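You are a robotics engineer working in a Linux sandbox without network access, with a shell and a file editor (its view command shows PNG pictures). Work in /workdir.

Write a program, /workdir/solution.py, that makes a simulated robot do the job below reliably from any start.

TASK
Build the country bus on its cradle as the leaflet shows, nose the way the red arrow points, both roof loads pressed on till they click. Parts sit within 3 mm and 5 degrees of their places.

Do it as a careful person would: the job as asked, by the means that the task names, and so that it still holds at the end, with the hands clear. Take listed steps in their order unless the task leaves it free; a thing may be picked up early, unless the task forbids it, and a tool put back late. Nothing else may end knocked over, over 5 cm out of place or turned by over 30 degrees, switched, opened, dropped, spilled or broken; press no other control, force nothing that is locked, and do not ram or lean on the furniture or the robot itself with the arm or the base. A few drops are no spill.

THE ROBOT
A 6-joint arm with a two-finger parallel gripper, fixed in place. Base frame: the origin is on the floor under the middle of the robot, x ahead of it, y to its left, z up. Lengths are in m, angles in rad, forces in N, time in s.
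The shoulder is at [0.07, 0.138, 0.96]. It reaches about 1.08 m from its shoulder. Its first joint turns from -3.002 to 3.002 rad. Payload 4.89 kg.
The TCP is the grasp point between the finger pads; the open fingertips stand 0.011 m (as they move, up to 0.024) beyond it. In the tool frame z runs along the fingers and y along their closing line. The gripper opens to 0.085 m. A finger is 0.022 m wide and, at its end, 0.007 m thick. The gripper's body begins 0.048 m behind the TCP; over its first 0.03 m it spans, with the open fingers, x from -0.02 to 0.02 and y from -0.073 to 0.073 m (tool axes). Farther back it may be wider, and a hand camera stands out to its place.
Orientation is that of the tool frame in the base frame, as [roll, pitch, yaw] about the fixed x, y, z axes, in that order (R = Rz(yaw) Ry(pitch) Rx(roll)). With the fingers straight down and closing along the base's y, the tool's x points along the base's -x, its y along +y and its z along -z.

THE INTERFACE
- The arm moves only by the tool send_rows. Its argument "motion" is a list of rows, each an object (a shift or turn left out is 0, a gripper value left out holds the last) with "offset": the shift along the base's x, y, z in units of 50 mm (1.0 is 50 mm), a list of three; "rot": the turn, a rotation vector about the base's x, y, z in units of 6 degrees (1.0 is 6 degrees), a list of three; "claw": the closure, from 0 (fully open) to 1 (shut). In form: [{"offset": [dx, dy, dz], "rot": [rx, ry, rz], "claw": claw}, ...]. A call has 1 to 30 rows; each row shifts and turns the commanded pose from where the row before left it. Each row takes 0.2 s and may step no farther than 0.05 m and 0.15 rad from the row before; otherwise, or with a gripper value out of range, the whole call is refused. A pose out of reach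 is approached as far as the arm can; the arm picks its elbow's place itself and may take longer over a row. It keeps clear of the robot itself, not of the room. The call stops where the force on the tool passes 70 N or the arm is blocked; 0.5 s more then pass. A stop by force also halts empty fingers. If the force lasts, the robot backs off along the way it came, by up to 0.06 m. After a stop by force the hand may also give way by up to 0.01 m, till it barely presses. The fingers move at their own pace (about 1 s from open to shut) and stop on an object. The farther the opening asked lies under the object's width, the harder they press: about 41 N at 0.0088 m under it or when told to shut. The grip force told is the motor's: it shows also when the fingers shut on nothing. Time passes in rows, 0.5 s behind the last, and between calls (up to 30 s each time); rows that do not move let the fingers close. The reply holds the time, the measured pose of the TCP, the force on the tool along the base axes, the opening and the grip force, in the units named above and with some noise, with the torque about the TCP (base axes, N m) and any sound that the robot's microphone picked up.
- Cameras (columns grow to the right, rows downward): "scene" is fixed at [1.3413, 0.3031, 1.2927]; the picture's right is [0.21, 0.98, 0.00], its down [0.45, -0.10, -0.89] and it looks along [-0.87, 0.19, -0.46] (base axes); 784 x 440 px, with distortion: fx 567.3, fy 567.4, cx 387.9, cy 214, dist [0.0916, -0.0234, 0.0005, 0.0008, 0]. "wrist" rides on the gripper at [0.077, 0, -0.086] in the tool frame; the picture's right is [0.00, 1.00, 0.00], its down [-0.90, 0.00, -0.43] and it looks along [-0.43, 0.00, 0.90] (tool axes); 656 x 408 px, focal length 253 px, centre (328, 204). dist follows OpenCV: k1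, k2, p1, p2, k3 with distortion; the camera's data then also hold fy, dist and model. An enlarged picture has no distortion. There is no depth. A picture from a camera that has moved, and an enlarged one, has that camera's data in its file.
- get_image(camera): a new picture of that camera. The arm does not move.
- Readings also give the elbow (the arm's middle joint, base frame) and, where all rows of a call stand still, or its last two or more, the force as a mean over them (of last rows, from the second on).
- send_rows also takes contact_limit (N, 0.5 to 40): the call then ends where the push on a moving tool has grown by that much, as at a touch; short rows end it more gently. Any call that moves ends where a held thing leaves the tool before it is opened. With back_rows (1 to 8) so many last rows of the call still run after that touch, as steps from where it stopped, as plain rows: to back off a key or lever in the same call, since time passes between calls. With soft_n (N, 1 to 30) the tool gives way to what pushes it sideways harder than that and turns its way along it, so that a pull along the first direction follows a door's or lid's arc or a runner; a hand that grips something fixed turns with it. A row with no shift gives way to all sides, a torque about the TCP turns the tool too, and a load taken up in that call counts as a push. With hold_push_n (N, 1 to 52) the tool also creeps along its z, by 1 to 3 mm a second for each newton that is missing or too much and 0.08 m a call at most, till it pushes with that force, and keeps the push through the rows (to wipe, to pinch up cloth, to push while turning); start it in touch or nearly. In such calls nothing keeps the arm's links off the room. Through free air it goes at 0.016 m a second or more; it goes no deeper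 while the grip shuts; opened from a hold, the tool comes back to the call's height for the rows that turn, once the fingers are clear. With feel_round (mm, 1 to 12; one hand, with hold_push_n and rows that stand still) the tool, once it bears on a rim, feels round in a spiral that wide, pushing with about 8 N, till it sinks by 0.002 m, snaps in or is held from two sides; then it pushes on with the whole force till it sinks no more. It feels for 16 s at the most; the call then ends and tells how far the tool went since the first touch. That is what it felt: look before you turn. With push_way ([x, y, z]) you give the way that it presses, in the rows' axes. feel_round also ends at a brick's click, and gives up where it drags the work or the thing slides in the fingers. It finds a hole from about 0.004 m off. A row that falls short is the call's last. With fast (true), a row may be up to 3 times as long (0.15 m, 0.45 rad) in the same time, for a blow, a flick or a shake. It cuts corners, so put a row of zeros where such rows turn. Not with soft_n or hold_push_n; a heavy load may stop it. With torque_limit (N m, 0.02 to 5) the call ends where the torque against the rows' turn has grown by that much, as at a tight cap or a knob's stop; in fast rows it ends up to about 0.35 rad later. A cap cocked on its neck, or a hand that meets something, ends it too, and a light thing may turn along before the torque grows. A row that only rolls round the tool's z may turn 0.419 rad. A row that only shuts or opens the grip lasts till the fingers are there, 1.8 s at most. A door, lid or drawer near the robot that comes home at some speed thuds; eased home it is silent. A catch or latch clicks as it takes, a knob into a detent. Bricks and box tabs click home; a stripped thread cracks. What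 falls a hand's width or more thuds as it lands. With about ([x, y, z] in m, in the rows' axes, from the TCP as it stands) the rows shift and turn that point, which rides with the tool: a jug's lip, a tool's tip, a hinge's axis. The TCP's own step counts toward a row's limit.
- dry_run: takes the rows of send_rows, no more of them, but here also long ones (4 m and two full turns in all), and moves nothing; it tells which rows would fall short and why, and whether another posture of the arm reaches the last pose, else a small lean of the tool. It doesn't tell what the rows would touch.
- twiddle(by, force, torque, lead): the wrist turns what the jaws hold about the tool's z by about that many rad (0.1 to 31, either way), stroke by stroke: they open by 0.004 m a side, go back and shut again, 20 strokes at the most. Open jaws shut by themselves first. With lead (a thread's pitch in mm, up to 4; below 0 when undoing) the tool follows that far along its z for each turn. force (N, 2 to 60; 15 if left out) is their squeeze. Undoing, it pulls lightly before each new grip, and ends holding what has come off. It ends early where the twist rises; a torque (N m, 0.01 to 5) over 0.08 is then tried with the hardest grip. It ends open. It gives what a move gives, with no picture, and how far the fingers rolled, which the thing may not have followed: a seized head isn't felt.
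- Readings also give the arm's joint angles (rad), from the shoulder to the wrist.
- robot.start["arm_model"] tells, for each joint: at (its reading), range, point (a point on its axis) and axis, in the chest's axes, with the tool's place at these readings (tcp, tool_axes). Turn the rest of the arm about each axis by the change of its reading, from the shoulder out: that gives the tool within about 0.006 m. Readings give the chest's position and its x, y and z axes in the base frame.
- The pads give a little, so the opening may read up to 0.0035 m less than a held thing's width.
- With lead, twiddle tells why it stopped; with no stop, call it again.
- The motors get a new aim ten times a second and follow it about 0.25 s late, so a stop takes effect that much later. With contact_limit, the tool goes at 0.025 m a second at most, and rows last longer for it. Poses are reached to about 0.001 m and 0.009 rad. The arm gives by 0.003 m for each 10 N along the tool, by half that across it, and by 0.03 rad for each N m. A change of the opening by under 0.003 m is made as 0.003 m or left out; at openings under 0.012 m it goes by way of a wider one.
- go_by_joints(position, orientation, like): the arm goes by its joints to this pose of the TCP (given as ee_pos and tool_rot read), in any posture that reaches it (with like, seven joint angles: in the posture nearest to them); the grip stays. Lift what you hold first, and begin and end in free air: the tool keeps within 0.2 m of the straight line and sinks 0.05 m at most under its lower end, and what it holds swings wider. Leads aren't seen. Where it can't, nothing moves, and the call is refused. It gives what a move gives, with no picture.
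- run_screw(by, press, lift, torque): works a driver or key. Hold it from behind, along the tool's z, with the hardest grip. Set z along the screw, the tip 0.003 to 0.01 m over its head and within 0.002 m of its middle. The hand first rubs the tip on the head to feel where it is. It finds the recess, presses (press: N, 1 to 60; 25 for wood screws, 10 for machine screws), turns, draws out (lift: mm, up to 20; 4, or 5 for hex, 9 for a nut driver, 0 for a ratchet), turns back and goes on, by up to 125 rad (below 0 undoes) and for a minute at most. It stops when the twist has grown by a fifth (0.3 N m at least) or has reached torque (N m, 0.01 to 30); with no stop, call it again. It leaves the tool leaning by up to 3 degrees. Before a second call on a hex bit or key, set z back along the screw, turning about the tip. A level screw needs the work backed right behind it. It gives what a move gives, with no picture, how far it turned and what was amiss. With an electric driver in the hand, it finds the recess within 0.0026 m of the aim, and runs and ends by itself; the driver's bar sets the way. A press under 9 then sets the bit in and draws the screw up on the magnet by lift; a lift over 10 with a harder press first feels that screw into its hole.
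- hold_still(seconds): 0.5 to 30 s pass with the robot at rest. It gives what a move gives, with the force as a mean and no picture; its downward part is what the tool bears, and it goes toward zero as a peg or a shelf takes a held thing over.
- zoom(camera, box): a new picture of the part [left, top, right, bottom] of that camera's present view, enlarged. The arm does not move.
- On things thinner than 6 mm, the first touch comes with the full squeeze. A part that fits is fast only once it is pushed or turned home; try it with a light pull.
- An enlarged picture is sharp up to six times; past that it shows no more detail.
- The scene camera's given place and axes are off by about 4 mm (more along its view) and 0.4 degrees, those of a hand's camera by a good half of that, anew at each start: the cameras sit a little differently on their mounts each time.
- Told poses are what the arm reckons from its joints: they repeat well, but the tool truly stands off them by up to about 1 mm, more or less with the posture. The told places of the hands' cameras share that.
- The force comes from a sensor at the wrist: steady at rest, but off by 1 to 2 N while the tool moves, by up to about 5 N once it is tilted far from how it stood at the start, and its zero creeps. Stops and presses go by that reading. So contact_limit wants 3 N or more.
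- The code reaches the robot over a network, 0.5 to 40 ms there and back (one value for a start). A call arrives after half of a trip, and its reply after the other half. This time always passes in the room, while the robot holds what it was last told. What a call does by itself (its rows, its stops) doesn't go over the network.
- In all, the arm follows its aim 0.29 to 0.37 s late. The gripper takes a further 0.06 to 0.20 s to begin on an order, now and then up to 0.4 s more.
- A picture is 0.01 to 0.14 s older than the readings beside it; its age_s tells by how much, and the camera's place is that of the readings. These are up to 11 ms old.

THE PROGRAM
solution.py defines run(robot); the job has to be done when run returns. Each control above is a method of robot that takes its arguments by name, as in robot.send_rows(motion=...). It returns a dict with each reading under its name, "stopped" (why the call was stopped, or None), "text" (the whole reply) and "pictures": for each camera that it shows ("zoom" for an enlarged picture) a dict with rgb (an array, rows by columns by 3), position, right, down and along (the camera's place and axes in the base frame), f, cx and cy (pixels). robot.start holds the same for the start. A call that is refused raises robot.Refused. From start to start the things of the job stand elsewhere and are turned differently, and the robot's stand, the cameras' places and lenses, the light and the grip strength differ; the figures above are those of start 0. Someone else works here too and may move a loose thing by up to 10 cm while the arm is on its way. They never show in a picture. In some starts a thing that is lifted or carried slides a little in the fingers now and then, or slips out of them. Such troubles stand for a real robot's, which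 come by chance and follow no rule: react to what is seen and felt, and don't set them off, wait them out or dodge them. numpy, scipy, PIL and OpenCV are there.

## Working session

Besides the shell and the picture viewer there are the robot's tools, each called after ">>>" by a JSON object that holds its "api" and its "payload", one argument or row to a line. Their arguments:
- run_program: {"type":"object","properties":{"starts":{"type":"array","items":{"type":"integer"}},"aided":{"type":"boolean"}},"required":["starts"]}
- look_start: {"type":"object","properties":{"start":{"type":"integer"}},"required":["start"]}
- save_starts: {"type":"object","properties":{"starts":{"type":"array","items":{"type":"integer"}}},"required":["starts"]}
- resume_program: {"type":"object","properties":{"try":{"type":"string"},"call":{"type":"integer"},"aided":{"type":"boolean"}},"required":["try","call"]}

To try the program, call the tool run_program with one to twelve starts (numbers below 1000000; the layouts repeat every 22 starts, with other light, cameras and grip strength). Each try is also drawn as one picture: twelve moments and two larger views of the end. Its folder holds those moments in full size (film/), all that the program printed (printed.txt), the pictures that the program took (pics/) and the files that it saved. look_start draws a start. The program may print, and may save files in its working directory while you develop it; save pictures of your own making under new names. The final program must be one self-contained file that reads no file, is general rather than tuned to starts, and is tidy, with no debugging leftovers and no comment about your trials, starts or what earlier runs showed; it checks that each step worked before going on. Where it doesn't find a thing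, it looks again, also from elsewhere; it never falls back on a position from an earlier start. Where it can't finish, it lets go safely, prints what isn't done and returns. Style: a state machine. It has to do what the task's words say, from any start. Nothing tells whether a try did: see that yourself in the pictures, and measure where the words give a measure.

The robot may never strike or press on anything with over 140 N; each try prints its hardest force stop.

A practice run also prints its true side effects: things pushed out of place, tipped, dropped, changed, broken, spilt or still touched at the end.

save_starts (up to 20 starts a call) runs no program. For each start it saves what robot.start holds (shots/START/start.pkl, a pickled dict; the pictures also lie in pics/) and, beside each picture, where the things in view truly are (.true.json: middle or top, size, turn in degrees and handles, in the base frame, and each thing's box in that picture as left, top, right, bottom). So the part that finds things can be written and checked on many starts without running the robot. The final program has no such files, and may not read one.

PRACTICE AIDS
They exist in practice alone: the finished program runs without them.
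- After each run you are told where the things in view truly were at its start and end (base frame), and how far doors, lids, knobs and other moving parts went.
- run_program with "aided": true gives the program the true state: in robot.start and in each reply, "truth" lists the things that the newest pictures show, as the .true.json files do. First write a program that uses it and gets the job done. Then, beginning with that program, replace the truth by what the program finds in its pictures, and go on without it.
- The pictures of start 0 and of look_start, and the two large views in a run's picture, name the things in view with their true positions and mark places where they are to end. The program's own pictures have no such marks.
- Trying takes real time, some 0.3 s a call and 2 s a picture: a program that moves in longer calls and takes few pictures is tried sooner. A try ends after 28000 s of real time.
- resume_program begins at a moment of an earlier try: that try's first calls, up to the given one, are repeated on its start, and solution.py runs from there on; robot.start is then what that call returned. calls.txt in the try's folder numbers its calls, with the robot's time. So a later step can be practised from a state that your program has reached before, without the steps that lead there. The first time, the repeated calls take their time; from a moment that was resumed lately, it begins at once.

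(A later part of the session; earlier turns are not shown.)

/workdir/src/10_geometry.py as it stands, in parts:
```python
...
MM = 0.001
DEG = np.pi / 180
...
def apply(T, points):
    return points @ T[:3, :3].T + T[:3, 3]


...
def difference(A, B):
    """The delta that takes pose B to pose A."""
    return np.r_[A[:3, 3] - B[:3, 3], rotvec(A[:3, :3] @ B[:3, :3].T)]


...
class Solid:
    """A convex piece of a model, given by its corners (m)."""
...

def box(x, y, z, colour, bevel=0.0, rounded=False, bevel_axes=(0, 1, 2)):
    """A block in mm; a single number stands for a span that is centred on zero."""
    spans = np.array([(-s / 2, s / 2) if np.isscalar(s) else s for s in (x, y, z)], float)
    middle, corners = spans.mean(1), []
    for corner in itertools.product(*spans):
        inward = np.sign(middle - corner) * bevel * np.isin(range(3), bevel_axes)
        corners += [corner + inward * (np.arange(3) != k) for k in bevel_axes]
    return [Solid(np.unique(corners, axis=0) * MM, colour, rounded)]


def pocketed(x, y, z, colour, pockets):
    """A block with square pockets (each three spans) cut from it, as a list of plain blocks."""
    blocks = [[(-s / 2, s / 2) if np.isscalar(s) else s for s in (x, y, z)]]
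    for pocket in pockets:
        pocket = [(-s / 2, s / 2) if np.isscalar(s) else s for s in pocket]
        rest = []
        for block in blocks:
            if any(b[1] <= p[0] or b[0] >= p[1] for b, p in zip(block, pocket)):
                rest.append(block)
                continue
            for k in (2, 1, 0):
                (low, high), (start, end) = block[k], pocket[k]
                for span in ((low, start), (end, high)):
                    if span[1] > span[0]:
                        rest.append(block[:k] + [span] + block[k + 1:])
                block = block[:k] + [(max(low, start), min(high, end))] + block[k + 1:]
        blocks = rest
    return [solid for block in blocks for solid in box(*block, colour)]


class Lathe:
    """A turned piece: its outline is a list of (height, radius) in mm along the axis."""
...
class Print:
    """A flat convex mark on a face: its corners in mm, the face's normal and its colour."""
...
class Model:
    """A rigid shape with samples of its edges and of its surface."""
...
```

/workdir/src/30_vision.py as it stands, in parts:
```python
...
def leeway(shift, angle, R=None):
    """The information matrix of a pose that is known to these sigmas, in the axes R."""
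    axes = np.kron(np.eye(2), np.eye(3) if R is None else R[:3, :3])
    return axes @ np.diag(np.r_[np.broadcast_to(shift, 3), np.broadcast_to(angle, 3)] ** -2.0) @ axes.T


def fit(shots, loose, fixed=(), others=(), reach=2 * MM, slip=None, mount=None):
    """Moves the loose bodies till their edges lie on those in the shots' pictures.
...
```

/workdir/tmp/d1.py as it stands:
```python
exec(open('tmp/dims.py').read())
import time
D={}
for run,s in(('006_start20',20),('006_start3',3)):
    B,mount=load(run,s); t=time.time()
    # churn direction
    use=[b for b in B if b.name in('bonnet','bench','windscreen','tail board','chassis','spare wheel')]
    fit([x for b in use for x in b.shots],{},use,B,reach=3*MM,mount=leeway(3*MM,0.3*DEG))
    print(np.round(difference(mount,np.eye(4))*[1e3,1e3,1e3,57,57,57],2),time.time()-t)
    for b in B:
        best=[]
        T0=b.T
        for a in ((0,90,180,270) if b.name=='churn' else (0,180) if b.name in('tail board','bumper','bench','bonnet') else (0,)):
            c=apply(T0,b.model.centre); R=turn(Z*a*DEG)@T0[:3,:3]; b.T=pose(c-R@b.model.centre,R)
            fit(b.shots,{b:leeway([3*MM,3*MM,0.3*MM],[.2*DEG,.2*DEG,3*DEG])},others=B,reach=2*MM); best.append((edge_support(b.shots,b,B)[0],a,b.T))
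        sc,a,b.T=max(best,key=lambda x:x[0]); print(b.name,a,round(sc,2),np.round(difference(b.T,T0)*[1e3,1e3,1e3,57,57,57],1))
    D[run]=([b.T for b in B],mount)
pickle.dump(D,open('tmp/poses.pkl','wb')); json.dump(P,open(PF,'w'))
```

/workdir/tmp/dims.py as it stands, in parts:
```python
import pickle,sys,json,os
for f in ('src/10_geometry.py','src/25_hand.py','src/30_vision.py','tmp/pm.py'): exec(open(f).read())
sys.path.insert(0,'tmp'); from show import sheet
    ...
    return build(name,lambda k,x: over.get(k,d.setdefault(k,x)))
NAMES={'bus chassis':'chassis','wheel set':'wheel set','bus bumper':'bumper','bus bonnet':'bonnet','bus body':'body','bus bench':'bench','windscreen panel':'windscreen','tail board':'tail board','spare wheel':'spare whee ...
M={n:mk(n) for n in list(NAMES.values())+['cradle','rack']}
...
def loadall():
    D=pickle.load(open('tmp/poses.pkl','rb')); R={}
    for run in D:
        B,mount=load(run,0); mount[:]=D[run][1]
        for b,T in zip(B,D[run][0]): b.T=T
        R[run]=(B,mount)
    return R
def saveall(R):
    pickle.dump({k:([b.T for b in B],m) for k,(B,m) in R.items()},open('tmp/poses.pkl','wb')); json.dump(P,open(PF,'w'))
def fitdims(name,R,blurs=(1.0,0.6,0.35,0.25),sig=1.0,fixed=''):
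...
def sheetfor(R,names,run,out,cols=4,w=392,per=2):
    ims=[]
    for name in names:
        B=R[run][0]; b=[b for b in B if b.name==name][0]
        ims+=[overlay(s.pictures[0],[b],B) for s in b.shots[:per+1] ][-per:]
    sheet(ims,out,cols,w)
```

View /workdir/tmp/a.png

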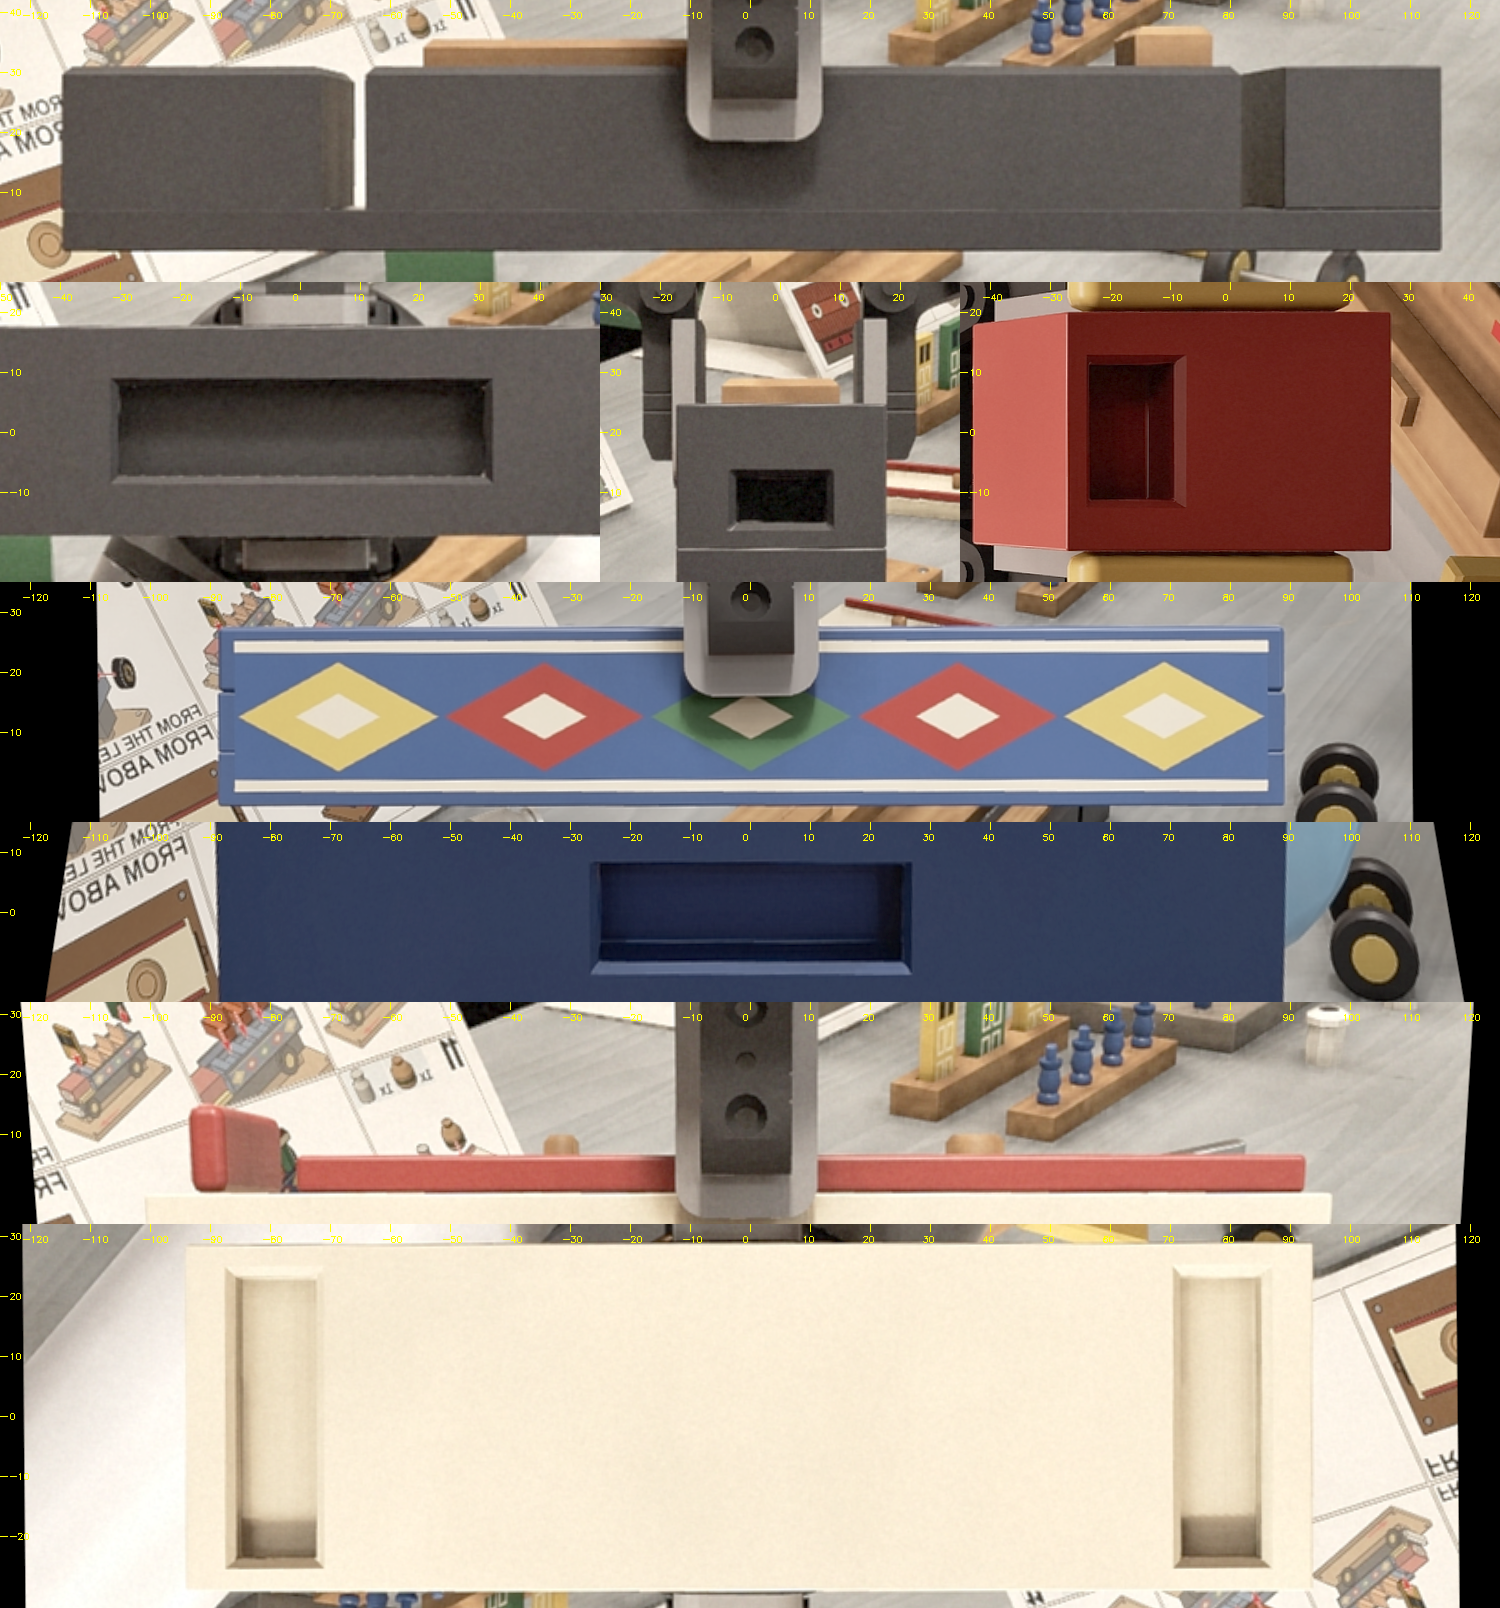

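```bash
cd /workdir; python3 - <<'E'
s=open('src/10_geometry.py').read()
a=s.index('def box('); b=s.index('def pocketed(')
s=s[:a]+'''def spans(*sizes):
    """Each size as (low, high); a single number stands for a span that is centred on zero."""
    return [(-s / 2, s / 2) if np.isscalar(s) else tuple(sorted(s)) for s in sizes]


def box(x, y, z, colour, top=0.0, foot=0.0, rounded=0.0):
    """A block in mm, chamfered round its top or foot, or with all its edges rounded."""
    bounds, corners = np.array(spans(x, y, z), float), []
    for corner in itertools.product(*bounds):
        inward = np.sign(bounds.mean(1) - corner)
        if rounded:
            corners += [corner + inward * rounded * (1 - axis) for axis in (X, Y, Z)]
        else:
            corners += [corner + inward * (foot if inward[2] > 0 else top) * axes for axes in (X + Y, Z)]
    return [Solid(np.unique(corners, axis=0) * MM, colour, bool(rounded))]


'''+s[b:]
s=s.replace("blocks = [[(-s / 2, s / 2) if np.isscalar(s) else s for s in (x, y, z)]]","blocks = [spans(x, y, z)]")
s=s.replace("""        pocket = [(-s / 2, s / 2) if np.isscalar(s) else s for s in pocket]
        rest = []""","""        pocket, rest = spans(*pocket), []""")
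open('src/10_geometry.py','w').write(s)
E
cat > tmp/pm.py <<'E'
def build(name,v):
    if name=='cradle':
        pz=v('pz',10); bz=v('bz',26); ay=v('ay',-43)
        return Model(box(v('px',270),v('py',110),(0,pz),'wood',rounded=.6)+box(v('bx',210),v('by',28),(pz-1,bz),'wood',rounded=.5)
            +box((v('k0',-30),v('k1',30)),v('ky',14),(bz-2,v('kz',31)),'wood',top=1.3)
            +[Print([(v('a0',35),ay-v('aw',3.2),pz),(v('a1',80.6),ay-v('aw',3.3),pz),(v('a1',82),ay+v('aw',3.3),pz),(v('a0',36),ay+v('aw',3.3),pz)],Z,'arrow'),
              Print([(v('a1',82),ay-v('ah',9),pz),(v('a2',105),ay,pz),(v('a1',82),ay+v('ah',9),pz)],Z,'arrow')]
            +[Lathe([(pz-1,v('sr',3.3)),(pz+v('sh',.4),v('sr',3.5))],'silver',at=(i*v('sx',126),j*v('sy',46),0)) for i in(-1,1) for j in(-1,1)],4)
    if name=='chassis':
        h=v('h',30.5); L=v('L',230); W=v('W',35); sz=v('sz',7)
        return Model(box(L,W,(0,sz),'black')+box((-L/2,v('s0',-71.4)),W,(sz,h),'black',top=1.3)+box((v('s1',-64.2),v('s2',81.9)),W,(sz,h),'black',top=1.3)
            +pocketed((v('s3',89.1),L/2),W,(sz,h),'black',[((97,120),v('hy',16.5),(v('hz0',11.5),v('hz1',21)))])
            +box((v('t0',-56),v('t1',-6)),v('ty',16),(h-2,v('tz',36)),'wood',top=1.3)+box((v('u0',64.8),v('u1',78.8)),v('uy',22),(h-2,v('tz',38)),'wood',top=1.3),3)
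    if name=='wheel set':
        a,b,r,c=v('a',18.3),v('b',28.7),v('r',18.5),v('c',2); hr=v('hr',9.5); hh=v('hh',.3)
        return Model([Lathe([(-a,v('ar',3)),(a,v('ar',3))],'silver',Y)]+[Lathe([(a,r-v('c2',2)),(a+c,r),(b-c,r),(b,r-v('c2',2))],'black',s*Y) for s in(-1,1)]+[Lathe([(a-hh,hr),(b+hh,hr)],'hub',s*Y) for s in(-1,1)])
    if name=='bumper':
        return Model(box((0,v('t',8)),v('W',56),(0,v('H',14)),'silver',rounded=1.0)+box((v('p',-17.4),2),v('py',14),(0,v('pz1',8)),'wood',rounded=.6))
    if name=='bonnet':
        L=v('L',54)
        return Model(box(L,v('W',40),(0,v('H',28)),'red')+[q for s in(-1,1) for q in box((v('m0',-24),v('m1',22)),(s*v('my0',20),s*v('my1',29)),(v('mz0',0),v('mz1',7.5)),'yellow',rounded=1.9)]
           +[Print([(L/2,-v('gy',9.4),v('g0',4)),(L/2,v('gy',10),v('g0',4)),(L/2,v('gy',10),v('g1',24)),(L/2,-v('gy',10),v('g1',24))],X,'grille')])
    if name=='body':
        d=v('d',19); W=v('W',58); wi=v('wi',25); py=v('py',47.2); L=v('L',178); f=v('f',9); pw=v('pw',23.4)/2; ew=v('ew',13.2)/2; c=v('c',41.5); e=v('e',79)
        xs=[(pw,c-pw),(c+pw,e-ew),(e+ew,L/2)]
        pr=[]
        for s in(-1,1):
            pr+=[Print([(x,s*W/2,z) for x,z in((-86,z0),(86,z0),(86,z0+2),(-86,z0+2))],s*Y,'any') for z0 in(v('z0',2.2),v('z1',25.4))]
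            zc=v('zc',14.8); hw=v('hw',16.6); hh=v('hh',9)
            pr+=[Print([(k*v('dx',34.4)+x,s*W/2,zc+z) for x,z in((-hw,0),(0,-hh),(hw,0),(0,hh))],s*Y,'any') for k in range(-2,3)]
        return Model(box(L,W,(0,f),'blue')+[q for s in(-1,1) for x in xs for q in box((s*x[0],s*x[1]),52,(f,d),'blue',top=1.3)]
              +[q for s in(-1,1) for q in box(L-3,(s*py/2,s*27),(f,d),'blue',top=1.3)+box(L,(s*wi,s*W/2),(f,v('H',30)),'blue',rounded=.5)]+pr,3)
    if name=='bench':
        x=v('L',22)/2; h=v('h',18.5)
        return Model(box(2*x,v('W',46),(0,h),'orange',rounded=.6)+box((-x,v('x1',-5)),v('W',46),(h-1.5,v('H',42)),'orange',rounded=.6))
    if name=='windscreen':
        t=v('t',12)/2
        return Model(box(2*t,v('W',46),(0,v('H',68)),'yellow',top=1.3,foot=.8)+[Print([(s*t,k*y,z) for y,z in((v('y0',1.3),v('z0',35.8)),(v('y1',19.3),v('z0',38)),(v('y1',19.5),v('z1',58.7)),(v('y0',1.5),v('z1',60)))],s*X,'glass') for s in(-1,1) for k in(-1,1)])
    if name=='tail board':
        t=v('t',12)/2; r=v('r',3.4)
        return Model(box(2*t,v('W',46),(0,v('H',68)),'green',top=1.3,foot=.8)+[Lathe([(t-1,r),(v('p',23)-1,r),(v('p',23),r-1)],'wood',-X,(0,0,v('pz',29.6))),
             Print([(-t,y,z) for y,z in((-v('y1',21),v('z0',49.6)),(v('y1',20),v('z0',48)),(v('y1',20),v('z1',61.7)),(-v('y1',20),v('z1',63)))],-X,'any')])
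    if name=='spare wheel':
        t=v('t',12)/2; r=v('r',15.7)
        return Model([Lathe([(-t,r),(t,r)],'black',X),Lathe([(-t-v('hh',.2),v('hr',9)),(t+v('hh',.3),v('hr',8))],'hub',X),Lathe([(-t-v('hh',.3)-.05,v('ir',4.1)),(t+v('hh',.3)+.05,v('ir',3.7))],'any',X)],1.5)
    if name=='roof':
        h=v('h',12)
        return Model(box(v('L',188),v('W',58),(0,h),'cream')+[q for s in(-1,1) for q in box((v('r0',-90.5),v('r1',70.5)),(s*v('ry0',24.2),s*v('ry1',28.4)),(h-1,v('rz',18)),'red',rounded=.6)]
          +box((v('b0',82.2),v('b1',88.2)),v('by',49),(h-1,v('bz',26)),'red',rounded=.8)+[Lathe([(h-1,v('r'+k,r)),(v('z'+k,22)-1,v('r'+k,r)),(v('z'+k,22),v('r'+k,r)-.9)],'wood',at=(v('x'+k,x),0,0)) for k,r,x in(('a',4.7,-40),('b',3,30))],3)
    if name=='churn':
        return Model([Lathe([(0,v('r0',13)),(v('h1',19.5),v('r0',13)),(v('h2',28),v('r2',8.2)),(v('h3',31.7),v('r2',8)),(v('h3',31.5),v('r3',10)),(v('H',35),v('r3',9.7))],'silver')],1.5)
    if name=='sack':
        return Model([Lathe([(0,v('r0',15)),(3,v('r1',16.8)),(10,v('r2',17.6)),(18,v('r3',17.3)),(24,v('r4',15)),(27.5,v('r45',11)),(29,v('r5',6.5)),(v('H',35),v('r6',9))],'tan',rounded=True),Lathe([(v('g0',9),v('gr',17.8)),(v('g1',13.5),v('gr',18.1))],'green')],1.5)
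    if name=='rack':
        return Model(pocketed((v('x0',-17),v('x1',143)),v('W',64),(0,v('h',16)),'wood',[((c-v('pw',15)/2,c+v('pw',15)/2),w,(6,40)) for c,w in((0,v('w0',49.5)),(v('c1',70),v('w0',49)),(v('c2',124),v('w2',35.5)))]),4)
E
rm tmp/params.json; python3 tmp/d1.py | grep '^\['; cat > tmp/d2.py <<'E'
exec(open('tmp/dims.py').read())
R=loadall()
for it in range(2):
  for B,mount in R.values():
    for b in B: b.T[2,3]-=apply(b.T,b.model.corners)[:,2].min()-(0.746 if b.name=='windscreen' else 0.74)
    fit([x for b in B for x in b.shots],{b:leeway([2*MM,2*MM,.05*MM],[.05*DEG,.05*DEG,2*DEG]) for b in B},[],B,reach=0.8*MM,mount=leeway(3*MM,0.3*DEG),slip=leeway(.4*MM,.05*DEG))
    print(np.round(difference(mount,np.eye(4))*[1e3,1e3,1e3,57,57,57],2))
  for name in M:
    try: fitdims(name,R,(0.7,0.5,0.35,0.25,0.25),sig=0.5)
    except Exception as e: print(name,'ERR',repr(e)[:200])
saveall(R)
sheetfor(R,['wheel set','bumper','bonnet','bench','tail board','roof','churn','sack'],'006_start3','tmp/a.png',4,392)
E
python3 tmp/d2.py | tail -16
```

```text
[-1.35  0.8   7.73  0.05 -0.37  0.06] 2.0467801094055176
[ 1.13  0.64  1.17 -0.16 -0.26 -0.01] 2.0321106910705566
[-2.06  0.77  7.48  0.14 -0.22  0.05]
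[-0.03  0.61  0.52  0.03 -0.06 -0.1 ]
chassis [0.85, 0.86] h=30.8 L=230.0 W=34.9 sz=6.6 s0=-71.7 s1=-64.4 s2=81.5 s3=88.9 hy=18.6 hz0=13.1 hz1=19.4 t0=-56.1 t1=-5.9 ty=16.1 tz=36.0 u0=64.0 u1=79.9 uy=25.1
wheel set [0.9, 0.89, 0.91, 0.91] a=19.0 b=29.0 r=19.9 c=2.0 hr=10.1 hh=0.1 ar=3.0 c2=2.0
bumper [0.93, 0.88] t=8.2 W=56.0 H=14.0 p=-16.9 py=14.3 pz1=7.7
bonnet [0.96, 0.95] L=54.0 W=39.8 H=27.7 m0=-23.8 m1=21.8 my0=20.6 my1=28.8 mz0=0.0 mz1=7.3 gy=9.4 g0=2.2 g1=23.0
body [0.79, 0.81] d=19.2 W=57.8 wi=25.1 py=47.1 L=178.0 f=9.4 pw=22.9 ew=12.8 c=42.0 e=79.0 z0=2.0 z1=25.2 zc=14.5 hw=17.3 hh=8.9 dx=34.4 H=29.9
bench [0.9, 0.92, 0.95, 0.94, 0.94, 0.94] L=22.1 h=18.4 W=46.0 x1=-5.4 H=42.0
windscreen [0.94, 0.93] t=12.0 W=46.0 H=68.0 y0=1.3 z0=34.2 y1=19.4 z1=57.2
tail board [0.91, 0.91] t=12.0 r=3.5 W=46.0 H=68.0 p=23.0 pz=28.1 y1=21.1 z0=48.3 z1=60.3
spare wheel [0.97, 0.96] t=12.0 r=15.9 hh=0.2 hr=9.1 ir=4.1
roof [0.9, 0.88] h=11.4 L=188.0 W=58.0 r0=-90.0 r1=69.8 ry0=24.0 ry1=28.0 rz=17.3 b0=82.3 b1=88.0 by=47.0 bz=25.5 ra=4.9 za=21.4 xa=-40.1 rb=2.9 zb=21.4 xb=29.9
churn [0.78, 0.76] r0=13.0 h1=20.1 h2=28.6 r2=6.9 h3=32.0 r3=10.0 H=35.1
sack [0.87, 0.87] r0=15.7 r1=17.9 r2=18.3 r3=18.0 r4=14.1 r45=11.2 r5=6.3 H=33.5 r6=9.0 g0=8.5 gr=18.3 g1=12.5
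cradle [0.88, 0.86] pz=10.4 bz=26.2 ay=-43.0 px=268.9 py=109.2 bx=209.5 by=27.7 k0=-29.7 k1=30.0 ky=14.0 kz=32.2 a0=35.0 aw=3.2 a1=80.6 ah=9.0 a2=105.1 sr=3.2 sh=0.3 sx=125.9 sy=46.1
rack [0.9, 0.89] x0=-17.0 x1=142.6 W=64.0 h=15.6 w0=50.0 c1=70.2 c2=123.9 w2=35.9 pw=14.2
```

View /workdir/tmp/a.png

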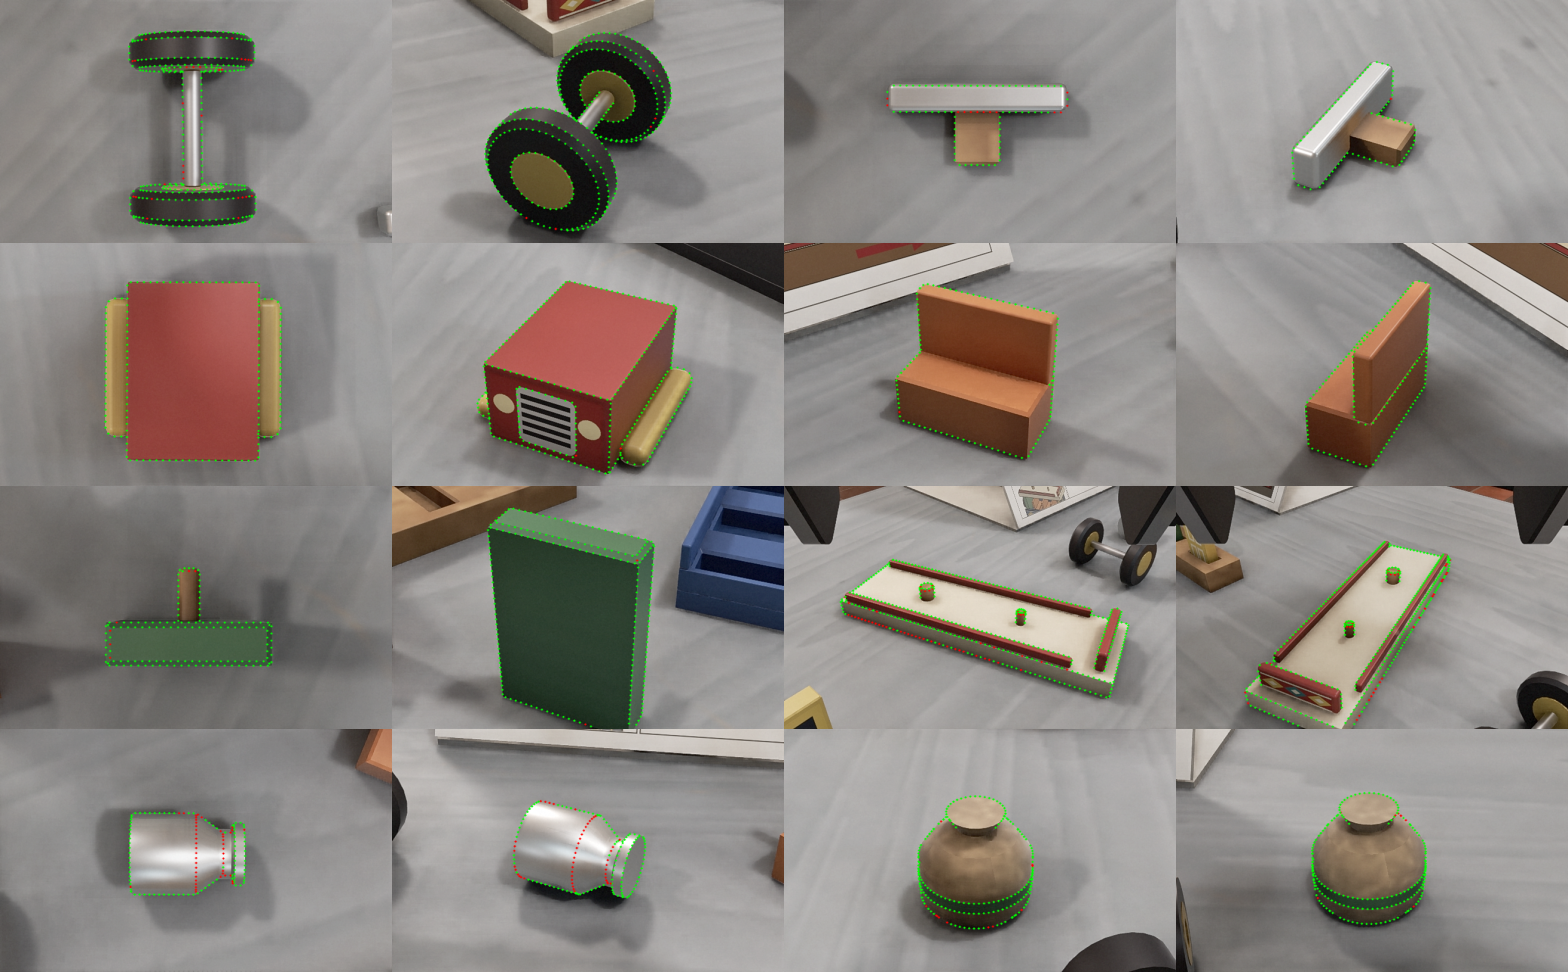

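```bash
cd /workdir && ls -la . src tmp runs | head -150
```

```text
.:
total 48
drwxr-xr-x  9 agent agent 4096 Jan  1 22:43 .
drwxr-xr-x 22 root  root  4096 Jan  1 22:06 ..
drwxr-xr-x  2 agent agent 4096 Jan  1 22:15 __pycache__
-rw-r--r--  1 agent agent 2051 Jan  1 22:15 dev.py
drwxr-xr-x  2 agent agent 4096 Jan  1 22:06 pics
drwxr-xr-x 11 agent agent 4096 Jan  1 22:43 runs
drwxr-xr-x 28 agent agent 4096 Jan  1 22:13 shots
-rw-r--r--  1 agent agent 2371 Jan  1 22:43 solution.py
drwxr-xr-x  2 agent agent 4096 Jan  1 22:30 src
drwxr-xr-x  3 agent agent 4096 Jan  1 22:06 start0
drwxr-xr-x  2 agent agent 4096 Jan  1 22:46 tmp

runs:
total 44
drwxr-xr-x 11 agent agent 4096 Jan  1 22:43 .
drwxr-xr-x  9 agent agent 4096 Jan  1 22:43 ..
drwxr-xr-x  3 agent agent 4096 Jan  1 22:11 002_start1
drwxr-xr-x  4 agent agent 4096 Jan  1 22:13 004_start8
drwxr-xr-x  4 agent agent 4096 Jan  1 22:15 005_start3
drwxr-xr-x  4 agent agent 4096 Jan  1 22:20 006_start20
drwxr-xr-x  4 agent agent 4096 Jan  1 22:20 006_start3
drwxr-xr-x  4 agent agent 4096 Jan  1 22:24 007_start13
drwxr-xr-x  4 agent agent 4096 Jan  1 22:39 008_start5
drwxr-xr-x  4 agent agent 4096 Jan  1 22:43 009_start1
drwxr-xr-x  4 agent agent 4096 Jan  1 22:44 010_start45

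src:
total 40
drwxr-xr-x 2 agent agent  4096 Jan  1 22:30 .
drwxr-xr-x 9 agent agent  4096 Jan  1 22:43 ..
-rw-r--r-- 1 agent agent 13321 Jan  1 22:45 10_geometry.py
-rw-r--r-- 1 agent agent  1911 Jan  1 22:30 25_hand.py
-rw-r--r-- 1 agent agent  9614 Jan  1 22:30 30_vision.py

tmp:
total 15812
drwxr-xr-x 2 agent agent    4096 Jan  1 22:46 .
drwxr-xr-x 9 agent agent    4096 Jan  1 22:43 ..
-rw-r--r-- 1 agent agent 1814180 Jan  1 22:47 a.png
-rw-r--r-- 1 agent agent 2857056 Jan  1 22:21 b.png
-rw-r--r-- 1 agent agent    1101 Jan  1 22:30 d1.py
-rw-r--r-- 1 agent agent     716 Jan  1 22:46 d2.py
-rw-r--r-- 1 agent agent    1683 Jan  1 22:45 d3.py
-rw-r--r-- 1 agent agent    5163 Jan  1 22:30 dims.py
-rw-r--r-- 1 agent agent 3567536 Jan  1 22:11 m0.png
-rw-r--r-- 1 agent agent 3320065 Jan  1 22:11 m12.png
-rw-r--r-- 1 agent agent 1167385 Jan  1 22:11 m18.png
-rw-r--r-- 1 agent agent 3390690 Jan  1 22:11 m6.png
-rw-r--r-- 1 agent agent     779 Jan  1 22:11 mont.py
-rw-r--r-- 1 agent agent    3873 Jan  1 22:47 params.json
-rw-r--r-- 1 agent agent    5367 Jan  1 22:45 pm.py
-rw-r--r-- 1 agent agent    5921 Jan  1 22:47 poses.pkl
-rw-r--r-- 1 agent agent     913 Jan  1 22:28 rect.py
-rw-r--r-- 1 agent agent     674 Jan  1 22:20 show.py
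-rw-r--r-- 1 agent agent     593 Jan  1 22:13 tr.py
```

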